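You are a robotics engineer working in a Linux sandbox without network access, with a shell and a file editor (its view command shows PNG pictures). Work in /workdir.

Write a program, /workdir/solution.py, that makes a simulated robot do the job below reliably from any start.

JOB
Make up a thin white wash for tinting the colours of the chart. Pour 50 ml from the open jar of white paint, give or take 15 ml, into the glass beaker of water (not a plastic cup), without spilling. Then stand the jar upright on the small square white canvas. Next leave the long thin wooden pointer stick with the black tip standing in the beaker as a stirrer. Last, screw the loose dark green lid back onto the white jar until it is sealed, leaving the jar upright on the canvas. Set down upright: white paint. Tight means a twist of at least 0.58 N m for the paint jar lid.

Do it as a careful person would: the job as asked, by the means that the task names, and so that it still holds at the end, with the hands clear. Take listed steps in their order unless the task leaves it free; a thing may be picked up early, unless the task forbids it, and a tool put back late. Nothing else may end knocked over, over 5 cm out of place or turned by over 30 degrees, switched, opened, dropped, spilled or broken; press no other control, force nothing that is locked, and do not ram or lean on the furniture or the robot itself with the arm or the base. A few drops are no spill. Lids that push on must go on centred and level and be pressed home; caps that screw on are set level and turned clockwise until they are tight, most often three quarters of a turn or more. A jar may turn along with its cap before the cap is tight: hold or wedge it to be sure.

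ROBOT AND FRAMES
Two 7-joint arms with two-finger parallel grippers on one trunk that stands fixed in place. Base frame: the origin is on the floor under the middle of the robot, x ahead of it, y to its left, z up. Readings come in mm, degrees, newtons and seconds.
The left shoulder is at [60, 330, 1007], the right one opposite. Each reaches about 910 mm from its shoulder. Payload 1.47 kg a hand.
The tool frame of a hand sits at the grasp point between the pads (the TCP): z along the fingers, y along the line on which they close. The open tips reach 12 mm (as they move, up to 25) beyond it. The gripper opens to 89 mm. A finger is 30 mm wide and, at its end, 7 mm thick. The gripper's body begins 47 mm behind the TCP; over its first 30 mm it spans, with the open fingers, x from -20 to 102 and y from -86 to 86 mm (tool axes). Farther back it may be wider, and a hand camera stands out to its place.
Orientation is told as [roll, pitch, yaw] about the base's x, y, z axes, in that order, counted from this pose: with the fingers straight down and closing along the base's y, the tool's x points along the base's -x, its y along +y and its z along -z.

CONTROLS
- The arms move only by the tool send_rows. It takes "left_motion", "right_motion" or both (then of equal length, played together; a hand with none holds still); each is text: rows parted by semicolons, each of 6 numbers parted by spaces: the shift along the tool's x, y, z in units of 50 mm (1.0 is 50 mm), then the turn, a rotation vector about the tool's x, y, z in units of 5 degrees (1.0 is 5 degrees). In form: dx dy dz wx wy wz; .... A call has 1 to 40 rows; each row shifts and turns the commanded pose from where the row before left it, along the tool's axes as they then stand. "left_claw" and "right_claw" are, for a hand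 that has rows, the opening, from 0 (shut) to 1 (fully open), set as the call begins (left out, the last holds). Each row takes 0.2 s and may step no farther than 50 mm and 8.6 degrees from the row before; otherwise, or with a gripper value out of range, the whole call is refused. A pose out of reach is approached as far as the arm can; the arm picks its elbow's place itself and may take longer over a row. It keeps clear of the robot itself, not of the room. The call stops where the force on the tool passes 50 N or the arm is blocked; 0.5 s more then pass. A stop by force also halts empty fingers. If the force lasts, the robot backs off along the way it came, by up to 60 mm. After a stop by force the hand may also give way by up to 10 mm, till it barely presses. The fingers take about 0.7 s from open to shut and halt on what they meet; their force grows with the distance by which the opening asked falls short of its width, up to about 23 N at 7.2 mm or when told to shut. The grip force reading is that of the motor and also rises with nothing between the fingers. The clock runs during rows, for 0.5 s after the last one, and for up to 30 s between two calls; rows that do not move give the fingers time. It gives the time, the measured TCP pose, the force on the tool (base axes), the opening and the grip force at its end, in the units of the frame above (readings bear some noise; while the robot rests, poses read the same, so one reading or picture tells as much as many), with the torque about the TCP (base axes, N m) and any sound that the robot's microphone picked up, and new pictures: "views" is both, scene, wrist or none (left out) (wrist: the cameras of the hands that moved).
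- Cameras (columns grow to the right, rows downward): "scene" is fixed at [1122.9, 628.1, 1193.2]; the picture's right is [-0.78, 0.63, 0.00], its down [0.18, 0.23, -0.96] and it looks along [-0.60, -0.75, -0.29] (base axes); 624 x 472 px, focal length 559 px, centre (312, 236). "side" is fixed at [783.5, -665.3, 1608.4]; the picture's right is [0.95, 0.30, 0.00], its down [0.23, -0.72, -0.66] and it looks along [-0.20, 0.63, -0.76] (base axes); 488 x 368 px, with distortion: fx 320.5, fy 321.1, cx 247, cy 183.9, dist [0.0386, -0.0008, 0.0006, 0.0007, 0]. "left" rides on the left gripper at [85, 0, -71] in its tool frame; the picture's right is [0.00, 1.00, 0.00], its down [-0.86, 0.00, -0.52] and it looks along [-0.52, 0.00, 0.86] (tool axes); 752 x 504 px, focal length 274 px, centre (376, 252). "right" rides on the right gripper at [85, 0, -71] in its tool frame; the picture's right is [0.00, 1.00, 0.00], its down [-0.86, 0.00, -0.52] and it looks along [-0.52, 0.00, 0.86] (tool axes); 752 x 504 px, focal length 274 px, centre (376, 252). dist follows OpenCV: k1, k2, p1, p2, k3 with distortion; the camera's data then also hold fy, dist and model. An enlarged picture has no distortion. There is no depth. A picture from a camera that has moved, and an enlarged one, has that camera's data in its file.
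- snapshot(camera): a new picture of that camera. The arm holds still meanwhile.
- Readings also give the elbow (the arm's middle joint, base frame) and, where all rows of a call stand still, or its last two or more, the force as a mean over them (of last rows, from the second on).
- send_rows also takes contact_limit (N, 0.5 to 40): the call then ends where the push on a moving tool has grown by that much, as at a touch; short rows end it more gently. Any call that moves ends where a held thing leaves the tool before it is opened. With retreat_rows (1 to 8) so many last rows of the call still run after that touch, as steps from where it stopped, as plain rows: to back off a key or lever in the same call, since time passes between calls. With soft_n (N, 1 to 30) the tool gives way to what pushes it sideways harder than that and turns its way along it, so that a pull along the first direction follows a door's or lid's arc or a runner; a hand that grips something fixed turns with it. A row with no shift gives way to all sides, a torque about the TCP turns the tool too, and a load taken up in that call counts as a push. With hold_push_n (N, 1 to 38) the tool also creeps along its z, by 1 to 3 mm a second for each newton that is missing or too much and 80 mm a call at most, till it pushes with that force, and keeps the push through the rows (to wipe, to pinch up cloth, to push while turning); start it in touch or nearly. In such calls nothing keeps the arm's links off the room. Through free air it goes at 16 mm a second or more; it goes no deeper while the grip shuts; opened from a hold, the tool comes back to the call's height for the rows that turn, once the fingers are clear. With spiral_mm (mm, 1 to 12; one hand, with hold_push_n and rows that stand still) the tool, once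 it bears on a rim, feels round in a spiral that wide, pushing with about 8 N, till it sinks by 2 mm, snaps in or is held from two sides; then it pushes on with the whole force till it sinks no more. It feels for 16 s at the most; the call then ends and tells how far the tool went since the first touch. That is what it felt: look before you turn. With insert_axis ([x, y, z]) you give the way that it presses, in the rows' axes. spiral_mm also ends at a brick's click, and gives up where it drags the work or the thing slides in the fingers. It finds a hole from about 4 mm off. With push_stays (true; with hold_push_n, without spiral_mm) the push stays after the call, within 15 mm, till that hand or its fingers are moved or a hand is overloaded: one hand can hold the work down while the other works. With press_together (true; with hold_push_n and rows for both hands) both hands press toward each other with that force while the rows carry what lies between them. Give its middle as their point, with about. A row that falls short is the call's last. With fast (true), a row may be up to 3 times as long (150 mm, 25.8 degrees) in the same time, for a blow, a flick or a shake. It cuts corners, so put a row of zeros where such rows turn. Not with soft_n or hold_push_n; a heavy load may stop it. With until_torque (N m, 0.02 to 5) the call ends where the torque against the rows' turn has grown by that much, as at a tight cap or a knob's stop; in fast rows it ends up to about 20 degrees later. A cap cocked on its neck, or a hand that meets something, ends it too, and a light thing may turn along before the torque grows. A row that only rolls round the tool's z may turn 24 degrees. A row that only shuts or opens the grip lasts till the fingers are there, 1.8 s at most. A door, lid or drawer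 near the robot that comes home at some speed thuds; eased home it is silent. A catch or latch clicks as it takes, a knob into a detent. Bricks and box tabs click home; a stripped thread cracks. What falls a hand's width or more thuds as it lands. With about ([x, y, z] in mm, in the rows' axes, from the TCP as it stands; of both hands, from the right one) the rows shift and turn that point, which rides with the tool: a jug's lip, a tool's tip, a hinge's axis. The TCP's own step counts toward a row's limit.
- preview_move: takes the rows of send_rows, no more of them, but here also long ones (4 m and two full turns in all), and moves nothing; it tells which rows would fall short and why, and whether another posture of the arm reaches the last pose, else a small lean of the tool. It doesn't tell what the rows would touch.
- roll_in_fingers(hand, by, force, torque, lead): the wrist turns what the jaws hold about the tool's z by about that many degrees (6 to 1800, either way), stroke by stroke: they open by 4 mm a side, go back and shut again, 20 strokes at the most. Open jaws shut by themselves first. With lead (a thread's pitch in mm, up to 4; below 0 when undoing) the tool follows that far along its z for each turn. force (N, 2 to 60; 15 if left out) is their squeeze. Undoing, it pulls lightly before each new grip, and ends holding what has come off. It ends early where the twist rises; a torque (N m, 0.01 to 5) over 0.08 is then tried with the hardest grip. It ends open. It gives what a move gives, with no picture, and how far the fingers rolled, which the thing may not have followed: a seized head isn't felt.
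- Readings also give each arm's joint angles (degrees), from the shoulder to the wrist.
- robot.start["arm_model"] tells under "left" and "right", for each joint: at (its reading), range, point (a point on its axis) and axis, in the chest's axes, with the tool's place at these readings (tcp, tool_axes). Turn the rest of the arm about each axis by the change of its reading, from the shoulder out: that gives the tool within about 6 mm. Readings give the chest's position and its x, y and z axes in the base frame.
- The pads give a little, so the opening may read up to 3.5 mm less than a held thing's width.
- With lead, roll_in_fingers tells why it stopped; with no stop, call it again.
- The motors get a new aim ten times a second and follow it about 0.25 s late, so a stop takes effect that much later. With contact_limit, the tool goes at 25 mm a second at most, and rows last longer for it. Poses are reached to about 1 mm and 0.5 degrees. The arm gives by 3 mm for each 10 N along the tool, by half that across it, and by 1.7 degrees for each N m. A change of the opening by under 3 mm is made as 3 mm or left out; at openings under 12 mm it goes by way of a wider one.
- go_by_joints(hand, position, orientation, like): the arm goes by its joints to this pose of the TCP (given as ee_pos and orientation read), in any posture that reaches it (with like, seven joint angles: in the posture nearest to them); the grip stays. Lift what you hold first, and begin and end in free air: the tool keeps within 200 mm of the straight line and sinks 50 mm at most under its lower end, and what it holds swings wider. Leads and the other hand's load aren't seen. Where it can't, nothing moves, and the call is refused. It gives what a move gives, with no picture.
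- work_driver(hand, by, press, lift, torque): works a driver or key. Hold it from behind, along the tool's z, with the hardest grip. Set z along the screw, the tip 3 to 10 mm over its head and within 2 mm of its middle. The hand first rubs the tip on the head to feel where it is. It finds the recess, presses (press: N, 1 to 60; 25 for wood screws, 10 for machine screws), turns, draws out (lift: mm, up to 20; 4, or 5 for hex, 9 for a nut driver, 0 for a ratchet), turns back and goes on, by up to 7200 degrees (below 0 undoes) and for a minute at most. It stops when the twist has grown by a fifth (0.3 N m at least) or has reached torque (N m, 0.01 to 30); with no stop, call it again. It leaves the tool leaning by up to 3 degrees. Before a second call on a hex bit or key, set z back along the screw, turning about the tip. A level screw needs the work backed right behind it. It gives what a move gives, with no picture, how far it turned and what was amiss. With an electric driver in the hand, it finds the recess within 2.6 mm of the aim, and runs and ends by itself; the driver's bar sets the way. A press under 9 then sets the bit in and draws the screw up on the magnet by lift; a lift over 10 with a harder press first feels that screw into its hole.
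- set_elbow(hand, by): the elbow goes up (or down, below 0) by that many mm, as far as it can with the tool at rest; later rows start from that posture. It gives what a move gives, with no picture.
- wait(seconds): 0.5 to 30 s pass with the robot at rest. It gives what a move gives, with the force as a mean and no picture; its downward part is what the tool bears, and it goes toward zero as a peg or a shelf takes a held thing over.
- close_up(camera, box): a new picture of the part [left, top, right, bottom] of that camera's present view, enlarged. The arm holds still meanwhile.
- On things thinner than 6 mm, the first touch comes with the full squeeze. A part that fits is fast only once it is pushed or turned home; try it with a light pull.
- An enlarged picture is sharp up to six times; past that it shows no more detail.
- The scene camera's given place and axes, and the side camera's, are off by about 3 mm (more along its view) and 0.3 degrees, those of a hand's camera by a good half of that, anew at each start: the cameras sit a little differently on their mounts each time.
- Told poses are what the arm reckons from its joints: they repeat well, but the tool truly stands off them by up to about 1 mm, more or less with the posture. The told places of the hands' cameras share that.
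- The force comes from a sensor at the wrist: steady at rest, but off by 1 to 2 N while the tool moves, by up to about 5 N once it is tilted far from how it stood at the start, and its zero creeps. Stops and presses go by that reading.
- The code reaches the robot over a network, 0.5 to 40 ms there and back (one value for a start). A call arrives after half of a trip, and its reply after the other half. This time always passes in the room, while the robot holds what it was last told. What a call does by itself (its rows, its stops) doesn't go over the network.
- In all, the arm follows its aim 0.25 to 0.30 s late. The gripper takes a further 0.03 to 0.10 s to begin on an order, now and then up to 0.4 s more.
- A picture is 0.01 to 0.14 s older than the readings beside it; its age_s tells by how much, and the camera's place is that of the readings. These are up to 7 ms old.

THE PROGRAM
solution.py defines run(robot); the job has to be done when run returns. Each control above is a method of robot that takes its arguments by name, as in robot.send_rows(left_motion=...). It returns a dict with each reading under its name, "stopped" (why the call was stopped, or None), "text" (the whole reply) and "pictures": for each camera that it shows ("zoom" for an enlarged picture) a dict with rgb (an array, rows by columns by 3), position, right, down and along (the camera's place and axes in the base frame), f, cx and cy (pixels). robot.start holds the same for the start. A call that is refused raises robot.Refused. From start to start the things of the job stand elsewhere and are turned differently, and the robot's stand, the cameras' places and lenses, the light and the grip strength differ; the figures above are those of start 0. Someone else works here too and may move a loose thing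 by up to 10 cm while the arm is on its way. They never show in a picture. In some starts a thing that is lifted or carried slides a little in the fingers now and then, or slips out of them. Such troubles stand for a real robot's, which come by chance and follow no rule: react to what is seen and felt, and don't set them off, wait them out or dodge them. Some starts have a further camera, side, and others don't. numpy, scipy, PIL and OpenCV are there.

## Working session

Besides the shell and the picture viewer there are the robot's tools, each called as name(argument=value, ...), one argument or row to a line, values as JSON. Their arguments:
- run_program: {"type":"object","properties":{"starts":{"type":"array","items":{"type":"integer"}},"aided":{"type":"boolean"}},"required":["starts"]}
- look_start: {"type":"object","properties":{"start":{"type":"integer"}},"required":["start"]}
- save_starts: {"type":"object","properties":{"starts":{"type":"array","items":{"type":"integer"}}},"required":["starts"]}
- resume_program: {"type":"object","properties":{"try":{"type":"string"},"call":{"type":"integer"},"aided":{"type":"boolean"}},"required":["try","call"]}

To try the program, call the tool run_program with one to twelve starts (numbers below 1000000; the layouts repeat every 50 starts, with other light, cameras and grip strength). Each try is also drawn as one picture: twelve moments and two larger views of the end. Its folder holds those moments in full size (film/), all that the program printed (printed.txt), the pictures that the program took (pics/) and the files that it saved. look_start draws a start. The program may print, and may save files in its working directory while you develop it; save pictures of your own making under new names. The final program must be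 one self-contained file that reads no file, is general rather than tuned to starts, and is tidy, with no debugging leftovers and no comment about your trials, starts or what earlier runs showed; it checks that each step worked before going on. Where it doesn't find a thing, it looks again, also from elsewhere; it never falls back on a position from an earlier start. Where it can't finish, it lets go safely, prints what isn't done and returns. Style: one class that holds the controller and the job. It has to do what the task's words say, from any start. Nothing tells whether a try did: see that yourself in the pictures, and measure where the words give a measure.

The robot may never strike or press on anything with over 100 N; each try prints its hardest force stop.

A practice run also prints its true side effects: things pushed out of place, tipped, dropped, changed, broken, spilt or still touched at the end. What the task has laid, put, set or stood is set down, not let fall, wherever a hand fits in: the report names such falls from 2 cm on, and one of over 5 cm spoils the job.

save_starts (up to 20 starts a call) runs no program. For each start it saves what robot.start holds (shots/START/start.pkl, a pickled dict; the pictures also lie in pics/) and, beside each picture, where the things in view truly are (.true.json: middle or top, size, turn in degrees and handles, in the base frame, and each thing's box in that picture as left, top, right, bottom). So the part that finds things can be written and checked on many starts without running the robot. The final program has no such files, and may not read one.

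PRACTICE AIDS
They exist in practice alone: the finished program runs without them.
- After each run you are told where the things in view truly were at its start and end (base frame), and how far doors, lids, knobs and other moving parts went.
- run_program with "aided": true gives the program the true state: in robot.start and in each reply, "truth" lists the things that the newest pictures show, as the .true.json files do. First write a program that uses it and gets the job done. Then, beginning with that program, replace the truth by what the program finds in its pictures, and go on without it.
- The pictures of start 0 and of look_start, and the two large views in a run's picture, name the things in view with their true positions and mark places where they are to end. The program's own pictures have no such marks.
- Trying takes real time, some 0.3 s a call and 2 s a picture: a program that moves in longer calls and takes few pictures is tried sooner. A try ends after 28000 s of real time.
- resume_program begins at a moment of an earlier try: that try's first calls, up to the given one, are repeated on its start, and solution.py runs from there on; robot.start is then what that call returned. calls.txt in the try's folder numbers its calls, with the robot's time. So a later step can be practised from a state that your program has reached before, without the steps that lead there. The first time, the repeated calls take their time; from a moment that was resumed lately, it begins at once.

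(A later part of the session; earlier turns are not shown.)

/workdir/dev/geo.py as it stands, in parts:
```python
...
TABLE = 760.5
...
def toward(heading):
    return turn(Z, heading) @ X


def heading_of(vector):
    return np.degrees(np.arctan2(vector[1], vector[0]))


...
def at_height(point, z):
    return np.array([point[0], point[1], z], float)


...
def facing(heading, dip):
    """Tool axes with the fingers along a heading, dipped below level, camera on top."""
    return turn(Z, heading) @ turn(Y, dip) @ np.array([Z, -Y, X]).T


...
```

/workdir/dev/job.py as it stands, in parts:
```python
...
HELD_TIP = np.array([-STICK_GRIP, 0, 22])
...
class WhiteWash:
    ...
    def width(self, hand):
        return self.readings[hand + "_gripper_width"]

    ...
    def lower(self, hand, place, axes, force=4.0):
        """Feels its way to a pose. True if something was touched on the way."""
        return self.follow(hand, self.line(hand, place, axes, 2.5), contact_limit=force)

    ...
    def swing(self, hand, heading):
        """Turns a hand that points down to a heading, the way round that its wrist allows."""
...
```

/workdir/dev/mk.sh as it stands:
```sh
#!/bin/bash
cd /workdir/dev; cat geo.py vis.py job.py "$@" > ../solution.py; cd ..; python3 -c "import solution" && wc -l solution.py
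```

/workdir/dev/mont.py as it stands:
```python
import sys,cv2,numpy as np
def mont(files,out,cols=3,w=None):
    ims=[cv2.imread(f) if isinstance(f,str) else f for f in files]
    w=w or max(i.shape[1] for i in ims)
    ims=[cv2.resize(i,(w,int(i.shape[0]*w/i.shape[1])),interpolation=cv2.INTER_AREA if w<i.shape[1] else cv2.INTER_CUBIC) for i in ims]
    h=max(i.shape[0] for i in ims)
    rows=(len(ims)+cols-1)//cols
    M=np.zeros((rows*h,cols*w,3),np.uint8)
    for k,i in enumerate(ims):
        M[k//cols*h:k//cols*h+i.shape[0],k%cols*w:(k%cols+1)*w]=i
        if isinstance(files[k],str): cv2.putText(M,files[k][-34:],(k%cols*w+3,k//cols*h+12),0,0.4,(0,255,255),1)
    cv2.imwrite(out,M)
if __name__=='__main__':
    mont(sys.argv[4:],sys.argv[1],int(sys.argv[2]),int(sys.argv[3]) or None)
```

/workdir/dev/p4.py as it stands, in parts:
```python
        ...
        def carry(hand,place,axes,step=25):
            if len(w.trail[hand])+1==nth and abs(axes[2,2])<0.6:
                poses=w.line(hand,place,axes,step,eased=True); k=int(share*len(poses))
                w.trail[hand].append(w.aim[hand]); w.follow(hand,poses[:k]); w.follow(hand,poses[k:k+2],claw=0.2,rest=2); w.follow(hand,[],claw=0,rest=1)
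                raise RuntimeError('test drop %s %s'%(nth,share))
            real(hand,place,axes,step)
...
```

run_program(
  starts=[145,148,101,102,104,106,110,111,112,115,118,119],
)

```text
start 145: the program ran to its end; ended at 271 s after 194 calls; force stops 0; side effects: none; picture: runs/022_start145/film.png
truly, at the start (base frame, mm): white paint jar middle [670.0, -50.0, 824.0], turned -90.0 degrees; brush water pot middle [764.0, 297.0, 809.0], turned -137.0 degrees; mini canvas middle [705.0, -166.0, 768.0], turned 88.0 degrees; pointer stick middle [606.0, 94.0, 765.0], turned 8.0 degrees; paint jar lid middle [540.0, -150.0, 771.0], turned -90.0 degrees; taped chart of green mixes middle [584.0, 191.0, 761.0], turned -90.0 degrees; masking tape strip middle [486.0, 25.0, 761.0], turned -90.0 degrees; masking tape strip middle [511.0, 25.0, 761.0], turned -90.0 degrees; masking tape strip middle [536.0, 25.0, 761.0], turned -90.0 degrees
truly, at the end (base frame, mm): white paint jar middle [701.0, -172.0, 839.0], turned -124.0 degrees; brush water pot middle [764.0, 297.0, 809.0], turned -137.0 degrees; mini canvas middle [705.0, -166.0, 768.0], turned 88.0 degrees; pointer stick middle [810.0, 290.0, 885.0], turned 173.0 degrees; pencil middle [520.0, -380.0, 764.0], turned -84.0 degrees; eraser middle [565.0, -370.0, 766.0], turned -102.0 degrees; taped chart of green mixes middle [584.0, 191.0, 761.0], turned -90.0 degrees; paint jar lid middle [701.0, -172.0, 894.0], turned 10.0 degrees; masking tape strip middle [486.0, 25.0, 761.0], turned -90.0 degrees; masking tape strip middle [511.0, 25.0, 761.0], turned -90.0 degrees; masking tape strip middle [536.0, 25.0, 761.0], turned -90.0 degrees; masking tape strip middle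 [561.0, 25.0, 761.0], turned -90.0 degrees; long tape strip middle [654.0, 80.0, 761.0], turned -90.0 degrees; masking tape strip middle [586.0, 25.0, 761.0], turned -90.0 degrees; masking tape strip middle [612.0, 25.0, 761.0], turned -90.0 degrees; masking tape strip middle [637.0, 25.0, 761.0], turned -90.0 degrees
truly, parts that move: lemon tube lid turns from 0 (shut) to 150 (open) degrees: -0 at the start, -0 to -0 on the way, -0 at the end; ochre tube lid turns from 0 (shut) to 150 (open) degrees: -0 at the start, -0 to -0 on the way, -0 at the end; magenta tube lid turns from 0 (shut) to 150 (open) degrees: 0 at the start, 0 to 0 on the way, 0 at the end; paint scale tare button slides from 0 (shut) to 2 (open) mm: -0 at the start, -0 to -0 on the way, -0 at the end
pour_paint: stopped in row 9 (left hand): the held thing left the tool; the commanded pose is now the measured one
Done: about 53 ml poured, the stirrer stands, and the lid took 0.81 N m after 261 degrees.

start 148: the program ran to its end; ended at 320 s after 214 calls; force stops 0; side effects: none; picture: runs/022_start148/film.png
truly, at the start (base frame, mm): white paint jar middle [670.0, -50.0, 824.0], turned -90.0 degrees; brush water pot middle [743.0, 366.0, 809.0], turned -146.0 degrees; mini canvas middle [747.0, -275.0, 768.0], turned -179.0 degrees; pointer stick middle [606.0, 94.0, 765.0], turned 8.0 degrees; paint jar lid middle [540.0, -150.0, 771.0], turned -90.0 degrees; masking tape strip middle [486.0, 25.0, 761.0], turned -90.0 degrees; masking tape strip middle [511.0, 25.0, 761.0], turned -90.0 degrees; taped chart of green mixes middle [584.0, 191.0, 761.0], turned -90.0 degrees
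truly, at the end (base frame, mm): white paint jar middle [737.0, -274.0, 839.0], turned -123.0 degrees; brush water pot middle [743.0, 366.0, 809.0], turned -146.0 degrees; mini canvas middle [747.0, -275.0, 768.0], turned -179.0 degrees; pointer stick middle [780.0, 389.0, 879.0], turned -152.0 degrees; pencil middle [520.0, -380.0, 764.0], turned -84.0 degrees; eraser middle [565.0, -370.0, 766.0], turned -102.0 degrees; taped chart of green mixes middle [584.0, 191.0, 761.0], turned -90.0 degrees; paint jar lid middle [737.0, -274.0, 894.0], turned 28.0 degrees; masking tape strip middle [486.0, 25.0, 761.0], turned -90.0 degrees; masking tape strip middle [511.0, 25.0, 761.0], turned -90.0 degrees; masking tape strip middle [536.0, 25.0, 761.0], turned -90.0 degrees; masking tape strip middle [561.0, 25.0, 761.0], turned -90.0 degrees; long tape strip middle [654.0, 80.0, 761.0], turned -90.0 degrees; masking tape strip middle [586.0, 25.0, 761.0], turned -90.0 degrees; masking tape strip middle [612.0, 25.0, 761.0], turned -90.0 degrees; masking tape strip middle [637.0, 25.0, 761.0], turned -90.0 degrees
truly, parts that move: lemon tube lid turns from 0 (shut) to 150 (open) degrees: -0 at the start, -0 to -0 on the way, -0 at the end; ochre tube lid turns from 0 (shut) to 150 (open) degrees: -0 at the start, -0 to -0 on the way, -0 at the end; magenta tube lid turns from 0 (shut) to 150 (open) degrees: 0 at the start, 0 to 0 on the way, 0 at the end; paint scale tare button slides from 0 (shut) to 2 (open) mm: -0 at the start, -0 to -0 on the way, -0 at the end; pouring medium pump slides from 0 (shut) to 13 (open) mm: -0 at the start, -0 to -0 on the way, -0 at the end
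close_jar: stopped in row 7 (right hand): the held thing left the tool; the commanded pose is now the measured one
Done: about 49 ml poured, the stirrer stands, and the lid took 0.83 N m after 261 degrees.

start 101: the program ran to its end; ended at 325 s after 231 calls; force stops 0; side effects: tape tipped; tape was pushed out of place; picture: runs/022_start101/film.png
truly, at the start (base frame, mm): white paint jar middle [670.0, -50.0, 824.0], turned -90.0 degrees; brush water pot middle [783.0, 220.0, 809.0], turned -139.0 degrees; mini canvas middle [696.0, -358.0, 768.0], turned 127.0 degrees; pointer stick middle [606.0, 94.0, 765.0], turned 8.0 degrees; masking tape strip middle [486.0, 25.0, 761.0], turned -90.0 degrees; masking tape strip middle [511.0, 25.0, 761.0], turned -90.0 degrees; masking tape strip middle [536.0, 25.0, 761.0], turned -90.0 degrees; paint jar lid middle [540.0, -150.0, 771.0], turned -90.0 degrees; masking tape strip middle [561.0, 25.0, 761.0], turned -90.0 degrees; taped chart of green mixes middle [584.0, 191.0, 761.0], turned -90.0 degrees; masking tape strip middle [586.0, 25.0, 761.0], turned -90.0 degrees
truly, at the end (base frame, mm): white paint jar middle [682.0, -346.0, 839.0], turned -133.0 degrees; brush water pot middle [783.0, 220.0, 809.0], turned -139.0 degrees; mini canvas middle [680.0, -341.0, 768.0], turned 126.0 degrees; pointer stick middle [825.0, 212.0, 881.0], turned 172.0 degrees; paint jar lid middle [682.0, -346.0, 894.0], turned 48.0 degrees; pencil middle [520.0, -380.0, 764.0], turned -84.0 degrees; eraser middle [565.0, -370.0, 766.0], turned -102.0 degrees; taped chart of green mixes middle [584.0, 191.0, 761.0], turned -90.0 degrees; masking tape strip middle [486.0, 25.0, 761.0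], turned -90.0 degrees; masking tape strip middle [511.0, 25.0, 761.0], turned -90.0 degrees; masking tape strip middle [536.0, 25.0, 761.0], turned -90.0 degrees; masking tape strip middle [561.0, 25.0, 761.0], turned -90.0 degrees; long tape strip middle [654.0, 80.0, 763.0], turned -90.0 degrees; masking tape strip middle [586.0, 25.0, 761.0], turned -90.0 degrees; masking tape strip middle [612.0, 25.0, 761.0], turned -90.0 degrees; masking tape strip middle [637.0, 25.0, 761.0], turned -90.0 degrees
truly, parts that move: ochre tube lid turns from 0 (shut) to 150 (open) degrees: -0 at the start, -0 to -0 on the way, -0 at the end; lemon tube lid turns from 0 (shut) to 150 (open) degrees: -0 at the start, -0 to -0 on the way, -0 at the end; magenta tube lid turns from 0 (shut) to 150 (open) degrees: 0 at the start, 0 to 0 on the way, 0 at the end; paint scale tare button slides from 0 (shut) to 2 (open) mm: -0 at the start, -0 to -0 on the way, -0 at the end
stand_jar: stopped in row 10 (right hand): the held thing left the tool; the commanded pose is now the measured one
Done: about 49 ml poured, the stirrer stands, and the lid took 0.96 N m after 263 degrees.

start 102: the program ran to its end; ended at 248 s after 176 calls; force stops 0; side effects: none; picture: runs/022_start102/film.png
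truly, at the start (base frame, mm): white paint jar middle [670.0, 0.0, 824.0], turned -90.0 degrees; brush water pot middle [738.0, 331.0, 809.0], turned 61.0 degrees; mini canvas middle [705.0, -213.0, 768.0], turned 80.0 degrees; pointer stick middle [606.0, 145.0, 765.0], turned 8.0 degrees; paint jar lid middle [540.0, -100.0, 771.0], turned -90.0 degrees; masking tape strip middle [486.0, 75.0, 761.0], turned -90.0 degrees; masking tape strip middle [511.0, 75.0, 761.0], turned -90.0 degrees; masking tape strip middle [536.0, 75.0, 761.0], turned -90.0 degrees; masking tape strip middle [561.0, 75.0, 761.0], turned -90.0 degrees; masking tape strip middle [586.0, 75.0, 761.0], turned -90.0 degrees
truly, at the end (base frame, mm): white paint jar middle [706.0, -218.0, 839.0], turned -125.0 degrees; brush water pot middle [738.0, 331.0, 809.0], turned 61.0 degrees; mini canvas middle [705.0, -213.0, 768.0], turned 80.0 degrees; pointer stick middle [788.0, 340.0, 887.0], turned -174.0 degrees; pencil middle [520.0, -330.0, 764.0], turned -84.0 degrees; paint jar lid middle [706.0, -218.0, 894.0], turned 39.0 degrees; eraser middle [565.0, -320.0, 766.0], turned -102.0 degrees; taped chart of green mixes middle [584.0, 241.0, 761.0], turned -90.0 degrees; masking tape strip middle [486.0, 75.0, 761.0], turned -90.0 degrees; masking tape strip middle [511.0, 75.0, 761.0], turned -90.0 degrees; masking tape strip middle [536.0, 75.0, 761.0], turned -90.0 degrees; masking tape strip middle [561.0, 75.0, 761.0], turned -90.0 degrees; masking tape strip middle [586.0, 75.0, 761.0], turned -90.0 degrees; long tape strip middle [654.0, 130.0, 761.0], turned -90.0 degrees; masking tape strip middle [612.0, 75.0, 761.0], turned -90.0 degrees; masking tape strip middle [637.0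, 75.0, 761.0], turned -90.0 degrees
truly, parts that move: lemon tube lid turns from 0 (shut) to 150 (open) degrees: -0 at the start, -0 to -0 on the way, -0 at the end; ochre tube lid turns from 0 (shut) to 150 (open) degrees: -0 at the start, -0 to -0 on the way, -0 at the end; magenta tube lid turns from 0 (shut) to 150 (open) degrees: 0 at the start, 0 to 0 on the way, 0 at the end; paint scale tare button slides from 0 (shut) to 2 (open) mm: -0 at the start, -0 to -0 on the way, -0 at the end
Done: about 47 ml poured, the stirrer stands, and the lid took 0.80 N m after 261 degrees.

start 104: the program ran to its end; ended at 311 s after 212 calls; force stops 0; side effects: none; picture: runs/022_start104/film.png
truly, at the start (base frame, mm): white paint jar middle [670.0, -50.0, 824.0], turned -90.0 degrees; brush water pot middle [767.0, 319.0, 809.0], turned -105.0 degrees; mini canvas middle [724.0, -272.0, 768.0], turned -90.0 degrees; pointer stick middle [606.0, 94.0, 765.0], turned 8.0 degrees; taped chart of green mixes middle [584.0, 191.0, 761.0], turned -90.0 degrees; masking tape strip middle [486.0, 25.0, 761.0], turned -90.0 degrees; masking tape strip middle [511.0, 25.0, 761.0], turned -90.0 degrees; masking tape strip middle [536.0, 25.0, 761.0], turned -90.0 degrees; paint jar lid middle [540.0, -150.0, 771.0], turned -90.0 degrees; masking tape strip middle [561.0, 25.0, 761.0], turned -90.0 degrees; masking tape strip middle [586.0, 25.0, 761.0], turned -90.0 degrees; masking tape strip middle [612.0, 25.0, 761.0], turned -90.0 degrees; long tape strip middle [654.0, 80.0, 761.0], turned -90.0 degrees
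truly, at the end (base frame, mm): white paint jar middle [726.0, -273.0, 839.0], turned -126.0 degrees; brush water pot middle [767.0, 319.0, 809.0], turned -105.0 degrees; mini canvas middle [724.0, -272.0, 768.0], turned -90.0 degrees; pointer stick middle [808.0, 329.0, 880.0], turned -164.0 degrees; pencil middle [520.0, -380.0, 764.0], turned -84.0 degrees; paint jar lid middle [726.0, -273.0, 894.0], turned 17.0 degrees; eraser middle [565.0, -370.0, 766.0], turned -102.0 degrees; taped chart of green mixes middle [584.0, 191.0, 761.0], turned -90.0 degrees; masking tape strip middle [486.0, 25.0, 761.0], turned -90.0 degrees; masking tape strip middle [511.0, 25.0, 761.0], turned -90.0 degrees; masking tape strip middle [536.0, 25.0, 761.0], turned -90.0 degrees; masking tape strip middle [561.0, 25.0, 761.0], turned -90.0 degrees; long tape strip middle [654.0, 80.0, 761.0], turned -90.0 degrees; masking tape strip middle [586.0, 25.0, 761.0], turned -90.0 degrees; masking tape strip middle [612.0, 25.0, 761.0], turned -90.0 degrees; masking tape strip middle [637.0, 25.0, 761.0], turned -90.0 degrees
truly, parts that move: lemon tube lid turns from 0 (shut) to 150 (open) degrees: -0 at the start, -0 to -0 on the way, -0 at the end; ochre tube lid turns from 0 (shut) to 150 (open) degrees: -0 at the start, -0 to -0 on the way, -0 at the end; magenta tube lid turns from 0 (shut) to 150 (open) degrees: 0 at the start, 0 to 0 on the way, 0 at the end; paint scale tare button slides from 0 (shut) to 2 (open) mm: -0 at the start, -0 to -0 on the way, -0 at the end; pouring medium pump slides from 0 (shut) to 13 (open) mm: -0 at the start, -0 to -0 on the way, -0 at the end; black tube lid turns from 0 (shut) to 150 (open) degrees: -0 at the start, -0 to -0 on the way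, -0 at the end
close_jar: stopped in row 7 (right hand): the held thing left the tool; the commanded pose is now the measured one
Done: about 53 ml poured, the stirrer stands, and the lid took 0.78 N m after 260 degrees.

start 106: the program ran to its end; ended at 182 s after 148 calls; force stops 0; side effects: none; picture: runs/022_start106/film.png
truly, at the start (base frame, mm): white paint jar middle [670.0, 0.0, 824.0], turned -90.0 degrees; brush water pot middle [793.0, 263.0, 809.0], turned -5.0 degrees; mini canvas middle [669.0, -211.0, 768.0], turned -85.0 degrees; pointer stick middle [606.0, 144.0, 765.0], turned 8.0 degrees; paint jar lid middle [540.0, -100.0, 771.0], turned -90.0 degrees; pencil middle [520.0, -330.0, 764.0], turned -84.0 degrees
truly, at the end (base frame, mm): white paint jar middle [669.0, -215.0, 839.0], turned -122.0 degrees; brush water pot middle [793.0, 263.0, 809.0], turned -5.0 degrees; mini canvas middle [669.0, -211.0, 768.0], turned -85.0 degrees; pointer stick middle [1047.0, 277.0, 763.0], turned 176.0 degrees; pencil middle [520.0, -330.0, 764.0], turned -84.0 degrees; eraser middle [565.0, -320.0, 766.0], turned -102.0 degrees; taped chart of green mixes middle [584.0, 241.0, 761.0], turned -90.0 degrees; masking tape strip middle [486.0, 75.0, 761.0], turned -90.0 degrees; masking tape strip middle [511.0, 75.0, 761.0], turned -90.0 degrees; masking tape strip middle [536.0, 75.0, 761.0], turned -90.0 degrees; masking tape strip middle [561.0, 75.0, 761.0], turned -90.0 degrees; masking tape strip middle [586.0, 75.0, 761.0], turned -90.0 degrees; long tape strip middle [654.0, 130.0, 761.0], turned -90.0 degrees; masking tape strip middle [612.0, 75.0, 761.0], turned -90.0 degrees; paint jar lid middle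 [540.0, -100.0, 771.0], turned -90.0 degrees; masking tape strip middle [637.0, 75.0, 761.0], turned -90.0 degrees
truly, parts that move: ochre tube lid turns from 0 (shut) to 150 (open) degrees: -0 at the start, -0 to -0 on the way, -0 at the end; lemon tube lid turns from 0 (shut) to 150 (open) degrees: -0 at the start, -0 to -0 on the way, -0 at the end; magenta tube lid turns from 0 (shut) to 150 (open) degrees: 0 at the start, 0 to 0 on the way, 0 at the end; paint scale tare button slides from 0 (shut) to 2 (open) mm: -0 at the start, -0 to -0 on the way, -0 at the end
add_stirrer: stopped in row 8 (left hand): the held thing left the tool; the commanded pose is now the measured one
add_stirrer: the hand cannot get at the stick
add_stirrer: the hand cannot get at the stick
add_stirrer: the hand cannot get at the stick
add_stirrer: the hand cannot get at the stick
Not done: stand the stick in the beaker; screw the lid on; leave the canvas, with the jar on it, in its place

start 110: the program ran to its end; ended at 248 s after 170 calls; force stops 0; side effects: none; picture: runs/022_start110/film.png
truly, at the start (base frame, mm): white paint jar middle [670.0, -50.0, 824.0], turned -90.0 degrees; brush water pot middle [757.0, 227.0, 809.0], turned 30.0 degrees; mini canvas middle [686.0, -205.0, 768.0], turned 13.0 degrees; pointer stick middle [606.0, 95.0, 765.0], turned 8.0 degrees; paint jar lid middle [540.0, -150.0, 771.0], turned -90.0 degrees; masking tape strip middle [486.0, 25.0, 761.0], turned -90.0 degrees; masking tape strip middle [511.0, 25.0, 761.0], turned -90.0 degrees; masking tape strip middle [536.0, 25.0, 761.0], turned -90.0 degrees; masking tape strip middle [561.0, 25.0, 761.0], turned -90.0 degrees; masking tape strip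 middle [586.0, 25.0, 761.0], turned -90.0 degrees; pencil middle [520.0, -380.0, 764.0], turned -84.0 degrees
truly, at the end (base frame, mm): white paint jar middle [683.0, -207.0, 839.0], turned -124.0 degrees; brush water pot middle [757.0, 227.0, 809.0], turned 30.0 degrees; mini canvas middle [686.0, -205.0, 768.0], turned 12.0 degrees; pointer stick middle [802.0, 232.0, 881.0], turned -179.0 degrees; paint jar lid middle [683.0, -207.0, 894.0], turned 24.0 degrees; pencil middle [520.0, -380.0, 764.0], turned -84.0 degrees; eraser middle [565.0, -370.0, 766.0], turned -102.0 degrees; taped chart of green mixes middle [584.0, 191.0, 761.0], turned -90.0 degrees; masking tape strip middle [486.0, 25.0, 761.0], turned -90.0 degrees; masking tape strip middle [511.0, 25.0, 761.0], turned -90.0 degrees; masking tape strip middle [536.0, 25.0, 761.0], turned -90.0 degrees; masking tape strip middle [561.0, 25.0, 761.0], turned -90.0 degrees; long tape strip middle [654.0, 80.0, 761.0], turned -90.0 degrees; masking tape strip middle [586.0, 25.0, 761.0], turned -90.0 degrees; masking tape strip middle [612.0, 25.0, 761.0], turned -90.0 degrees; masking tape strip middle [637.0, 25.0, 761.0], turned -90.0 degrees
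truly, parts that move: ochre tube lid turns from 0 (shut) to 150 (open) degrees: -0 at the start, -0 to -0 on the way, -0 at the end; lemon tube lid turns from 0 (shut) to 150 (open) degrees: -0 at the start, -0 to -0 on the way, -0 at the end; magenta tube lid turns from 0 (shut) to 150 (open) degrees: 0 at the start, 0 to 0 on the way, 0 at the end; paint scale tare button slides from 0 (shut) to 2 (open) mm: -0 at the start, -0 to -0 on the way, -0 at the end
Done: about 46 ml poured, the stirrer stands, and the lid took 0.76 N m after 261 degrees.

start 111: the program ran to its end; ended at 250 s after 178 calls; force stops 0; side effects: none; picture: runs/022_start111/film.png
truly, at the start (base frame, mm): white paint jar middle [670.0, 0.0, 824.0], turned -90.0 degrees; brush water pot middle [783.0, 308.0, 809.0], turned -111.0 degrees; mini canvas middle [657.0, -173.0, 768.0], turned 153.0 degrees; pointer stick middle [606.0, 144.0, 765.0], turned 8.0 degrees; paint jar lid middle [540.0, -100.0, 771.0], turned -90.0 degrees; taped chart of green mixes middle [584.0, 241.0, 761.0], turned -90.0 degrees; masking tape strip middle [486.0, 75.0, 761.0], turned -90.0 degrees; masking tape strip middle [511.0, 75.0, 761.0], turned -90.0 degrees; masking tape strip middle [536.0, 75.0, 761.0], turned -90.0 degrees; masking tape strip middle [561.0, 75.0, 761.0], turned -90.0 degrees; pencil middle [520.0, -330.0, 764.0], turned -84.0 degrees; masking tape strip middle [586.0, 75.0, 761.0], turned -90.0 degrees; eraser middle [565.0, -320.0, 766.0], turned -102.0 degrees
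truly, at the end (base frame, mm): white paint jar middle [662.0, -177.0, 839.0], turned -127.0 degrees; brush water pot middle [783.0, 308.0, 809.0], turned -111.0 degrees; mini canvas middle [657.0, -173.0, 768.0], turned 153.0 degrees; pointer stick middle [825.0, 311.0, 880.0], turned -172.0 degrees; paint jar lid middle [662.0, -177.0, 894.0], turned 32.0 degrees; pencil middle [520.0, -330.0, 764.0], turned -84.0 degrees; eraser middle [565.0, -320.0, 766.0], turned -102.0 degrees; taped chart of green mixes middle [584.0, 241.0, 761.0], turned -90.0 degrees; masking tape strip middle [486.0, 75.0, 761.0], turned -90.0 degrees; masking tape strip middle [511.0, 75.0, 761.0], turned -90.0 degrees; masking tape strip middle [536.0, 75.0, 761.0], turned -90.0 degrees; masking tape strip middle [561.0, 75.0, 761.0], turned -90.0 degrees; masking tape strip middle [586.0, 75.0, 761.0], turned -90.0 degrees; long tape strip middle [654.0, 130.0, 761.0], turned -90.0 degrees; masking tape strip middle [612.0, 75.0, 761.0], turned -90.0 degrees; masking tape strip middle [637.0, 75.0, 761.0], turned -90.0 degrees
truly, parts that move: lemon tube lid turns from 0 (shut) to 150 (open) degrees: -0 at the start, -0 to -0 on the way, -0 at the end; ochre tube lid turns from 0 (shut) to 150 (open) degrees: -0 at the start, -0 to -0 on the way, -0 at the end; magenta tube lid turns from 0 (shut) to 150 (open) degrees: 0 at the start, 0 to 0 on the way, 0 at the end; paint scale tare button slides from 0 (shut) to 2 (open) mm: -0 at the start, -0 to -0 on the way, -0 at the end
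Done: about 49 ml poured, the stirrer stands, and the lid took 0.83 N m after 261 degrees.

start 112: the program ran to its end; ended at 245 s after 175 calls; force stops 0; side effects: none; picture: runs/022_start112/film.png
truly, at the start (base frame, mm): white paint jar middle [670.0, -50.0, 824.0], turned -90.0 degrees; brush water pot middle [769.0, 260.0, 809.0], turned 74.0 degrees; mini canvas middle [674.0, -242.0, 768.0], turned -29.0 degrees; pointer stick middle [606.0, 94.0, 765.0], turned 8.0 degrees; paint jar lid middle [540.0, -150.0, 771.0], turned -90.0 degrees; masking tape strip middle [486.0, 25.0, 761.0], turned -90.0 degrees
truly, at the end (base frame, mm): white paint jar middle [674.0, -245.0, 839.0], turned -140.0 degrees; brush water pot middle [769.0, 260.0, 809.0], turned 74.0 degrees; mini canvas middle [674.0, -242.0, 768.0], turned -29.0 degrees; pointer stick middle [811.0, 250.0, 880.0], turned 164.0 degrees; paint jar lid middle [674.0, -245.0, 894.0], turned 27.0 degrees; pencil middle [520.0, -380.0, 764.0], turned -84.0 degrees; eraser middle [565.0, -370.0, 766.0], turned -102.0 degrees; taped chart of green mixes middle [584.0, 191.0, 761.0], turned -90.0 degrees; masking tape strip middle [486.0, 25.0, 761.0], turned -90.0 degrees; masking tape strip middle [511.0, 25.0, 761.0], turned -90.0 degrees; masking tape strip middle [536.0, 25.0, 761.0], turned -90.0 degrees; masking tape strip middle [561.0, 25.0, 761.0], turned -90.0 degrees; long tape strip middle [654.0, 80.0, 761.0], turned -90.0 degrees; masking tape strip middle [586.0, 25.0, 761.0], turned -90.0 degrees; masking tape strip middle [612.0, 25.0, 761.0], turned -90.0 degrees; masking tape strip middle [637.0, 25.0, 761.0], turned -90.0 degrees
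truly, parts that move: lemon tube lid turns from 0 (shut) to 150 (open) degrees: -0 at the start, -0 to -0 on the way, -0 at the end; ochre tube lid turns from 0 (shut) to 150 (open) degrees: -0 at the start, -0 to -0 on the way, -0 at the end; magenta tube lid turns from 0 (shut) to 150 (open) degrees: 0 at the start, 0 to 0 on the way, 0 at the end; paint scale tare button slides from 0 (shut) to 2 (open) mm: -0 at the start, -0 to -0 on the way, -0 at the end
Done: about 47 ml poured, the stirrer stands, and the lid took 0.78 N m after 269 degrees.

start 115: the program ran to its end; ended at 314 s after 222 calls; force stops 0; side effects: none; picture: runs/022_start115/film.png
truly, at the start (base frame, mm): white paint jar middle [670.0, -50.0, 824.0], turned -90.0 degrees; brush water pot middle [760.0, 341.0, 809.0], turned 177.0 degrees; mini canvas middle [663.0, -317.0, 768.0], turned -172.0 degrees; pointer stick middle [606.0, 95.0, 765.0], turned 8.0 degrees; masking tape strip middle [486.0, 25.0, 761.0], turned -90.0 degrees; masking tape strip middle [511.0, 25.0, 761.0], turned -90.0 degrees; paint jar lid middle [540.0, -150.0, 771.0], turned -90.0 degrees
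truly, at the end (base frame, mm): white paint jar middle [667.0, -323.0, 839.0], turned -132.0 degrees; brush water pot middle [760.0, 341.0, 809.0], turned 177.0 degrees; mini canvas middle [663.0, -317.0, 768.0], turned -172.0 degrees; pointer stick middle [803.0, 344.0, 880.0], turned -174.0 degrees; paint jar lid middle [667.0, -323.0, 894.0], turned 49.0 degrees; pencil middle [520.0, -380.0, 764.0], turned -84.0 degrees; eraser middle [565.0, -370.0, 766.0], turned -102.0 degrees; taped chart of green mixes middle [584.0, 191.0, 761.0], turned -90.0 degrees; masking tape strip middle [486.0, 25.0, 761.0], turned -90.0 degrees; masking tape strip middle [511.0, 25.0, 761.0], turned -90.0 degrees; masking tape strip middle [536.0, 25.0, 761.0], turned -90.0 degrees; masking tape strip middle [561.0, 25.0, 761.0], turned -90.0 degrees; long tape strip middle [654.0, 80.0, 761.0], turned -90.0 degrees; masking tape strip middle [586.0, 25.0, 761.0], turned -90.0 degrees; masking tape strip middle [612.0, 25.0, 761.0], turned -90.0 degrees; masking tape strip middle [637.0, 25.0, 761.0], turned -90.0 degrees
truly, parts that move: lemon tube lid turns from 0 (shut) to 150 (open) degrees: -0 at the start, -0 to -0 on the way, -0 at the end; ochre tube lid turns from 0 (shut) to 150 (open) degrees: -0 at the start, -0 to -0 on the way, -0 at the end; magenta tube lid turns from 0 (shut) to 150 (open) degrees: 0 at the start, 0 to 0 on the way, 0 at the end; paint scale tare button slides from 0 (shut) to 2 (open) mm: -0 at the start, -0 to -0 on the way, -0 at the end
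add_stirrer: stopped in row 12 (left hand): the held thing left the tool; the commanded pose is now the measured one
Done: about 44 ml poured, the stirrer stands, and the lid took 0.80 N m after 262 degrees.

start 118: the program ran to its end; ended at 286 s after 197 calls; force stops 0; side effects: none; picture: runs/022_start118/film.png
truly, at the start (base frame, mm): white paint jar middle [720.0, 0.0, 824.0], turned -90.0 degrees; brush water pot middle [815.0, 275.0, 809.0], turned -54.0 degrees; mini canvas middle [713.0, -291.0, 768.0], turned -177.0 degrees; pointer stick middle [656.0, 144.0, 765.0], turned 8.0 degrees; paint jar lid middle [590.0, -100.0, 771.0], turned -90.0 degrees; pencil middle [570.0, -330.0, 764.0], turned -84.0 degrees; masking tape strip middle [536.0, 75.0, 761.0], turned -90.0 degrees
truly, at the end (base frame, mm): white paint jar middle [710.0, -291.0, 839.0], turned -128.0 degrees; brush water pot middle [815.0, 275.0, 809.0], turned -54.0 degrees; mini canvas middle [713.0, -291.0, 768.0], turned -177.0 degrees; pointer stick middle [859.0, 274.0, 880.0], turned -178.0 degrees; paint jar lid middle [710.0, -291.0, 894.0], turned 57.0 degrees; pencil middle [570.0, -330.0, 764.0], turned -84.0 degrees; eraser middle [615.0, -320.0, 766.0], turned -102.0 degrees; taped chart of green mixes middle [634.0, 241.0, 761.0], turned -90.0 degrees; masking tape strip middle [536.0, 75.0, 761.0], turned -90.0 degrees; masking tape strip middle [561.0, 75.0, 761.0], turned -90.0 degrees; masking tape strip middle [586.0, 75.0, 761.0], turned -90.0 degrees; masking tape strip middle [611.0, 75.0, 761.0], turned -90.0 degrees; masking tape strip middle [637.0, 75.0, 761.0], turned -90.0 degrees; masking tape strip middle [662.0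, 75.0, 761.0], turned -90.0 degrees; long tape strip middle [704.0, 130.0, 761.0], turned -90.0 degrees; masking tape strip middle [687.0, 75.0, 761.0], turned -90.0 degrees
truly, parts that move: ochre tube lid turns from 0 (shut) to 150 (open) degrees: -0 at the start, -0 to -0 on the way, -0 at the end; lemon tube lid turns from 0 (shut) to 150 (open) degrees: -0 at the start, -0 to -0 on the way, -0 at the end; magenta tube lid turns from 0 (shut) to 150 (open) degrees: 0 at the start, 0 to 0 on the way, 0 at the end; paint scale tare button slides from 0 (shut) to 2 (open) mm: -0 at the start, -0 to -0 on the way, -0 at the end
Done: about 53 ml poured, the stirrer stands, and the lid took 0.77 N m after 262 degrees.

start 119: the program ran to its end; ended at 286 s after 197 calls; force stops 0; side effects: none; picture: runs/022_start119/film.png
truly, at the start (base frame, mm): white paint jar middle [670.0, -50.0, 824.0], turned -90.0 degrees; brush water pot middle [752.0, 224.0, 809.0], turned 171.0 degrees; mini canvas middle [699.0, -306.0, 768.0], turned 88.0 degrees; pointer stick middle [606.0, 94.0, 765.0], turned 8.0 degrees; paint jar lid middle [540.0, -150.0, 771.0], turned -90.0 degrees; masking tape strip middle [486.0, 25.0, 761.0], turned -90.0 degrees; masking tape strip middle [511.0, 25.0, 761.0], turned -90.0 degrees
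truly, at the end (base frame, mm): white paint jar middle [701.0, -305.0, 839.0], turned -129.0 degrees; brush water pot middle [752.0, 224.0, 809.0], turned 171.0 degrees; mini canvas middle [699.0, -306.0, 768.0], turned 88.0 degrees; pointer stick middle [796.0, 217.0, 878.0], turned 171.0 degrees; paint jar lid middle [701.0, -305.0, 894.0], turned 42.0 degrees; pencil middle [520.0, -380.0, 764.0], turned -84.0 degrees; eraser middle [565.0, -370.0, 766.0], turned -102.0 degrees; taped chart of green mixes middle [584.0, 191.0, 761.0], turned -90.0 degrees; masking tape strip middle [486.0, 25.0, 761.0], turned -90.0 degrees; masking tape strip middle [511.0, 25.0, 761.0], turned -90.0 degrees; masking tape strip middle [536.0, 25.0, 761.0], turned -90.0 degrees; masking tape strip middle [561.0, 25.0, 761.0], turned -90.0 degrees; long tape strip middle [654.0, 80.0, 761.0], turned -90.0 degrees; masking tape strip middle [586.0, 25.0, 761.0], turned -90.0 degrees; masking tape strip middle [612.0, 25.0, 761.0], turned -90.0 degrees; masking tape strip middle [637.0, 25.0, 761.0], turned -90.0 degrees
truly, parts that move: ochre tube lid turns from 0 (shut) to 150 (open) degrees: -0 at the start, -0 to -0 on the way, -0 at the end; lemon tube lid turns from 0 (shut) to 150 (open) degrees: -0 at the start, -0 to -0 on the way, -0 at the end; magenta tube lid turns from 0 (shut) to 150 (open) degrees: 0 at the start, 0 to 0 on the way, 0 at the end; paint scale tare button slides from 0 (shut) to 2 (open) mm: -0 at the start, -0 to -0 on the way, -0 at the end; pouring medium pump slides from 0 (shut) to 13 (open) mm: -0 at the start, -0 to -0 on the way, -0 at the end
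Done: about 53 ml poured, the stirrer stands, and the lid took 0.81 N m after 265 degrees.
```

```bash
cd /workdir; ls runs/022_start101/film runs/022_start106/film | tr '\n' ' '; echo; sed -n 92,125p runs/022_start106/calls.txt | tr '\n' '|'; echo; ls runs/022_start101/pics/*.png | xargs -n1 basename | sed 's/.png//' | tr '\n' ' '
```

```text
runs/022_start101/film: 00_0s.png 01_20s.png 02_43s.png 03_61s.png 04_79s.png 05_103s.png 06_131s.png 07_157s.png 08_186s.png 09_228s.png 10_284s.png 11_325s.png  runs/022_start106/film: 00_0s.png 01_13s.png 02_31s.png 03_43s.png 04_61s.png 05_73s.png 06_90s.png 07_103s.png 08_123s.png 09_140s.png 10_168s.png 11_182s.png 
92 107.8 s send_rows|93 108.6 s send_rows|94 109.8 s send_rows|95 112.1 s send_rows|96 115.9 s send_rows|97 119.7 s send_rows|98 123.1 s send_rows|99 123.1 s close_up|100 125.8 s send_rows|101 127.8 s send_rows|102 128.5 s send_rows|103 130.1 s send_rows|104 133.3 s go_by_joints|105 133.3 s close_up|106 133.5 s close_up|107 136.8 s go_by_joints|108 136.8 s close_up|109 140.0 s go_by_joints|110 140.0 s close_up|111 140.8 s close_up|112 141.0 s close_up|113 144.0 s close_up|114 145.1 s send_rows|115 145.8 s send_rows|116 145.8 s close_up|117 146.1 s close_up|118 149.4 s go_by_joints|119 149.4 s close_up|120 152.5 s go_by_joints|121 152.5 s close_up|122 153.6 s close_up|123 153.8 s close_up|124 156.1 s close_up|125 157.2 s send_rows|
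000_left 000_right 000_scene 000_side 006_zoom 007_zoom 008_zoom 009_zoom 012_zoom 014_zoom 017_left 024_left 028_zoom 030_left 032_left 035_zoom 038_zoom 039_left 042_zoom 043_left 045_zoom 046_left 048_zoom 049_left 052_zoom 053_left 055_zoom 056_left 058_zoom 059_left 062_zoom 063_left 065_zoom 066_left 068_zoom 069_left 071_zoom 074_left 077_zoom 083_zoom 084_zoom 086_zoom 098_zoom 099_zoom 111_zoom 112_zoom 115_zoom 117_zoom 120_right 131_zoom 132_zoom 134_zoom 135_zoom 138_zoom 140_zoom 143_right 149_right 153_right 154_zoom 156_zoom 164_zoom 165_zoom 166_zoom 169_zoom 171_zoom 172_zoom 174_left 177_left 187_zoom 199_zoom 201_zoom 202_zoom 203_zoom 204_zoom 205_zoom 207_zoom 208_zoom 221_right 232_right 263_zoom 264_zoom 265_zoom 266_zoom 
```

View /workdir/runs/022_start101/film.png

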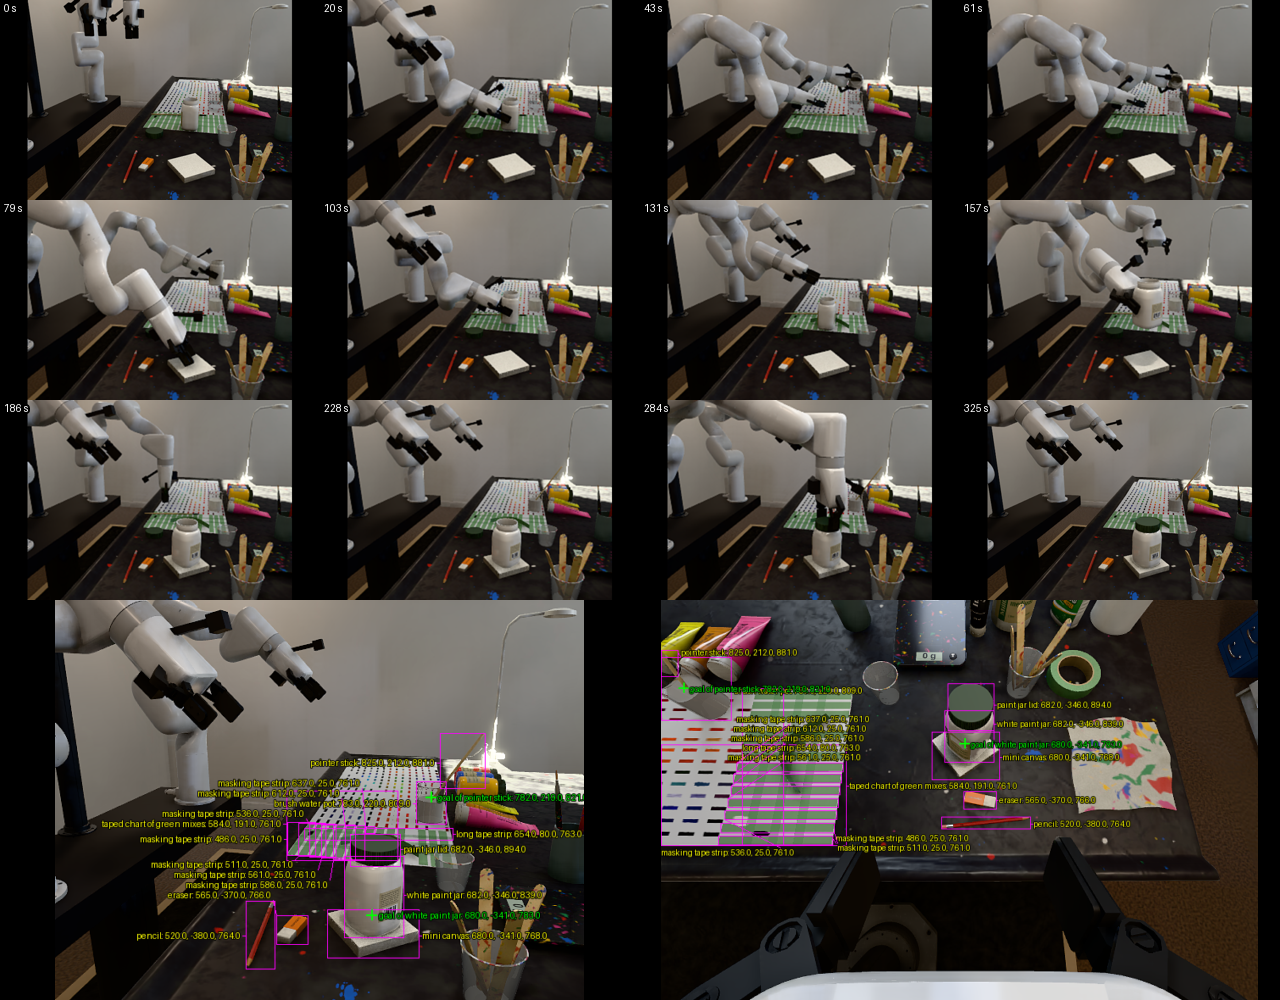

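```bash
cd /workdir; d=runs/022_start101/pics; python3 dev/mont.py v/a.png 3 600 $d/098_zoom.png $d/112_zoom.png $d/115_zoom.png $d/131_zoom.png $d/135_zoom.png $d/172_zoom.png; sed -n 85,118p runs/022_start101/calls.txt | tr '\n' '|'
```

```text
85 88.7 s close_up|86 90.7 s send_rows|87 94.6 s send_rows|88 103.2 s send_rows|89 106.6 s send_rows|90 107.6 s send_rows|91 109.1 s send_rows|92 110.9 s send_rows|93 113.7 s go_by_joints|94 113.8 s close_up|95 114.3 s close_up|96 117.0 s go_by_joints|97 117.0 s close_up|98 119.0 s send_rows|99 119.1 s close_up|100 120.2 s send_rows|101 121.9 s send_rows|102 122.0 s snapshot|103 123.3 s wait|104 124.8 s send_rows|105 127.2 s send_rows|106 128.0 s send_rows|107 129.3 s send_rows|108 130.9 s send_rows|109 132.2 s send_rows|110 134.4 s go_by_joints|111 134.5 s close_up|112 134.6 s close_up|113 135.5 s send_rows|114 135.6 s close_up|115 136.1 s close_up|116 139.0 s go_by_joints|117 139.1 s close_up|118 141.0 s send_rows|
```

View /workdir/v/a.png

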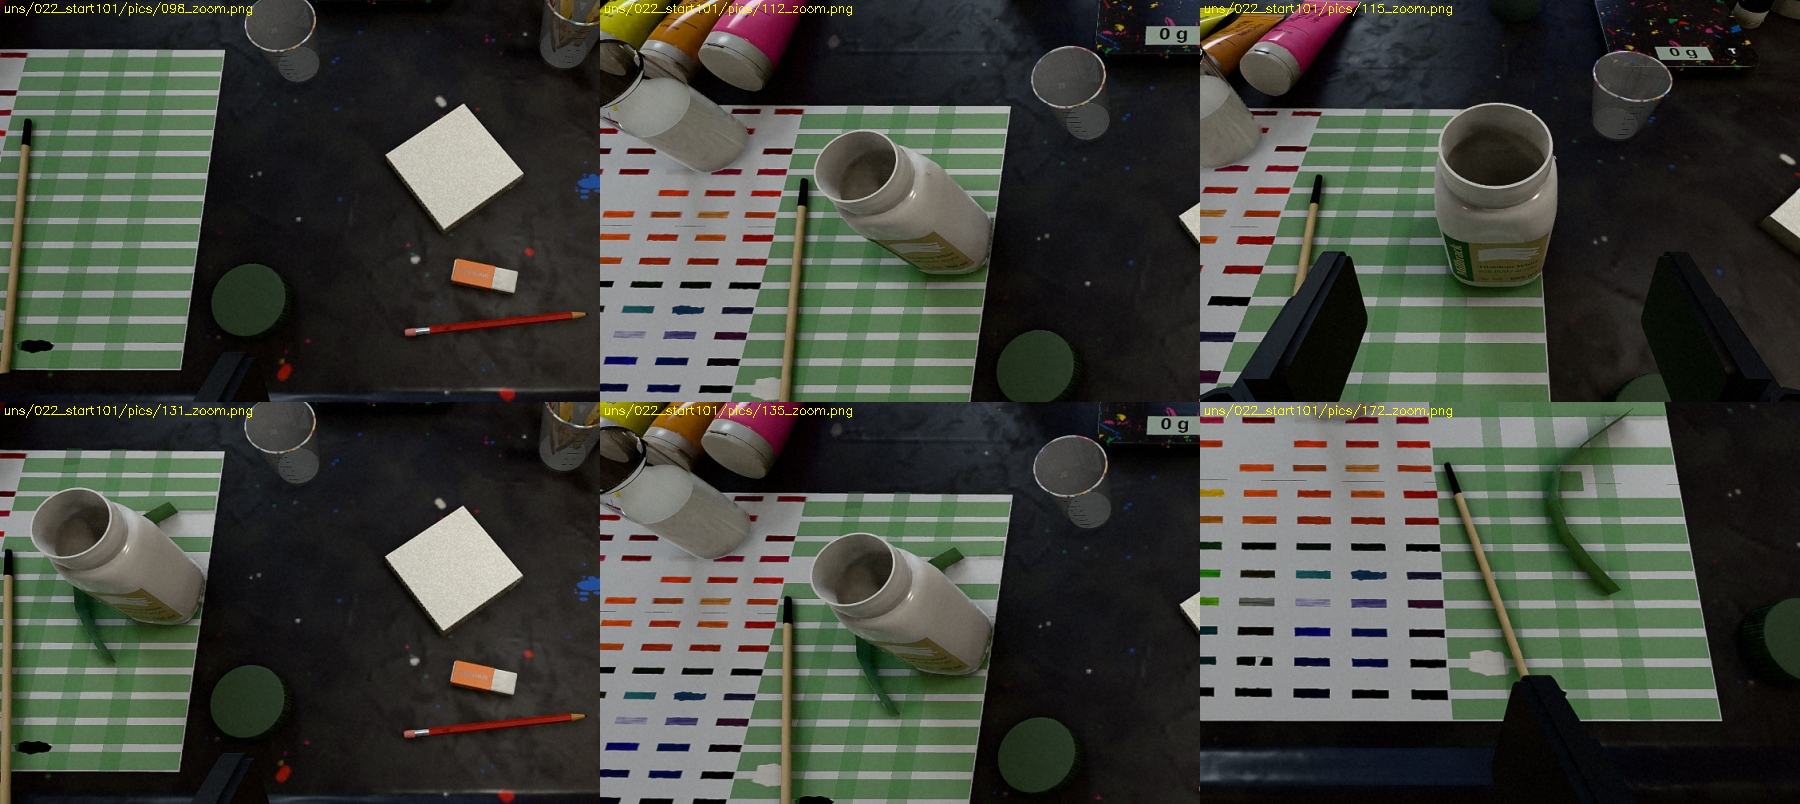

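```bash
cd /workdir; for f in runs/*/log.txt; do grep -B1 "TEXT.*left the tool" $f | sed -E "s/, /,/g; s/ j \[.*\] w/ w/" | cut -c1-95 | tr '\n' ' ' | sed "s|^|${f:5:12} |; s|$|\n|"; done; grep -c "left the tool" runs/01[257]_*/printed.txt | grep -v ":0" | tr '\n' ' '; grep "left the tool" runs/01[257]_*/printed.txt | cut -c6-75; sed -n 118,135p runs/022_start115/calls.txt | tr '\n' '|'
cat > dev/p6.py <<'E'

def plan(w):
    def rep(tag):
        r=w.robot.snapshot(camera='left'); p,R=w.pose('left')
        for x in r['truth']:
            if x['name']=='pointer stick': print(tag,round(r['t'],1),np.round(R.T@(np.array(x['centre'])-p),1),x.get('yaw'),x.get('tilt'),w.width('left'))
    def pose(tip, lean):
        axes = facing(heading, lean)
        return tip - axes @ HELD_TIP, axes
    beaker=np.array([793,263,TABLE]); heading=heading_of(beaker-w.shoulder['left'])
    rep('grasp')
    p,R=w.aim['left']; w.carry('left',at_height(p,950),R); rep('lift')
    w.swing('left',heading); rep('swing')
    w.carry("left", *pose(beaker - 180 * toward(heading + 40) + 135 * Z, 20)); rep('erect')
    w.carry("left", *pose(beaker + 130 * Z, 20)); rep('over')
    try: w.lower("left", *pose(beaker - 12 * toward(heading) + 50 * Z, 23))
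    finally: rep('in')
E
bash dev/mk.sh dbg.py p6.py
```

```text
005_start14/ 105 116.7 mv left [570.1,140.5,788.9]  err [-0.3,0.5,0.4] 0.1 w 6.8 106 118.0   TEXT ['stopped in row 4 (left hand): the held thing left the tool; the commanded po 
005_start5/l 75 84.4 mv left [570.1,90.1,788.9]  err [-0.3,0.1,0.4] 0.1 w 6.9 76 85.7   TEXT ['stopped in row 4 (left hand): the held thing left the tool; the commanded pose 
006_start0/l 71 109.3   TRUTH white paint jar [723.0,-349.0,839.0] -117.0 0 71 109.3   TEXT ['stopped in row 1 (left hand): the held thing left the tool; the commanded pos 
007_start0/l 109 128.7 move<carry<take_jar R [709.6,-47.8,945.5] h0/d24 w 0.0 109 128.7   TEXT ['stopped in row 10 (right hand): the held thing left the tool; the commanded  -- 184 231.6 move<carry<take_lid R [593.9,-150.5,944.9] h122/d90 w 0.0 184 231.6   TEXT ['stopped in row 9 (right hand): the held thing left the tool; the commanded p 
007_start3/l 152 196.7 grasp<tighten_lid<close_jar R [579.3,-239.9,903.7] h30/d89 w 32.8 152 196.7   TEXT ['stopped in row 1 (right hand): the held thing left the tool; the commanded p 
007_start5/l 150 188.0 grasp<tighten_lid<close_jar R [692.6,-230.3,904.8] h36/d89 w 32.3 150 188.0   TEXT ['stopped in row 1 (right hand): the held thing left the tool; the commanded p -- 159 201.7 grasp<tighten_lid<close_jar R [691.4,-228.7,904.7] h36/d89 w 32.3 159 201.7   TEXT ['stopped in row 1 (right hand): the held thing left the tool; the commanded p 
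009_start58/ 149 187.1 move<carry<lift_lid R [490.1,-96.9,905.2] h175/d90 w 0.0 149 187.1   TEXT ['stopped in row 9 (right hand): the held thing left the tool; the commanded p 
009_start64/ 176 255.5 move<carry<swing R [542.3,-100.4,950.2] h101/d90 w 9.6 176 255.5   TEXT ['stopped in row 7 (right hand): the held thing left the tool; the commanded p 
018_start45/ 22 126.7 move<carry<carry L [570.0,88.9,930.8] h-39/d90 w 0.0 22 126.7   TEXT ['heard: thud','stopped in row 10 (left hand): the held thing left the tool; th 
021_start48/ 156 221.8 move<carry<lift_lid R [541.9,-149.0,950.1] h57/d90 w 39.2 156 221.8   TEXT ['heard: thud','stopped in row 12 (right hand): the held thing left the tool;  
runs/017_start45/printed.txt:1 runs/017_start48/printed.txt:2 017_start45/printed.txt:add_stirrer: stopped in row 12 (left hand): th
017_start48/printed.txt:pour_paint: stopped in row 10 (left hand): the
017_start48/printed.txt:add_stirrer: stopped in row 11 (left hand): th
118 146.4 s go_by_joints|119 146.4 s snapshot|120 147.9 s send_rows|121 148.0 s snapshot|122 149.4 s send_rows|123 151.3 s send_rows|124 152.0 s send_rows|125 153.1 s send_rows|126 155.5 s send_rows|127 159.4 s send_rows|128 163.4 s send_rows|129 166.2 s send_rows|130 166.9 s send_rows|131 168.3 s send_rows|132 170.4 s go_by_joints|133 170.4 s close_up|134 170.8 s close_up|135 174.0 s go_by_joints|1253 solution.py
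```

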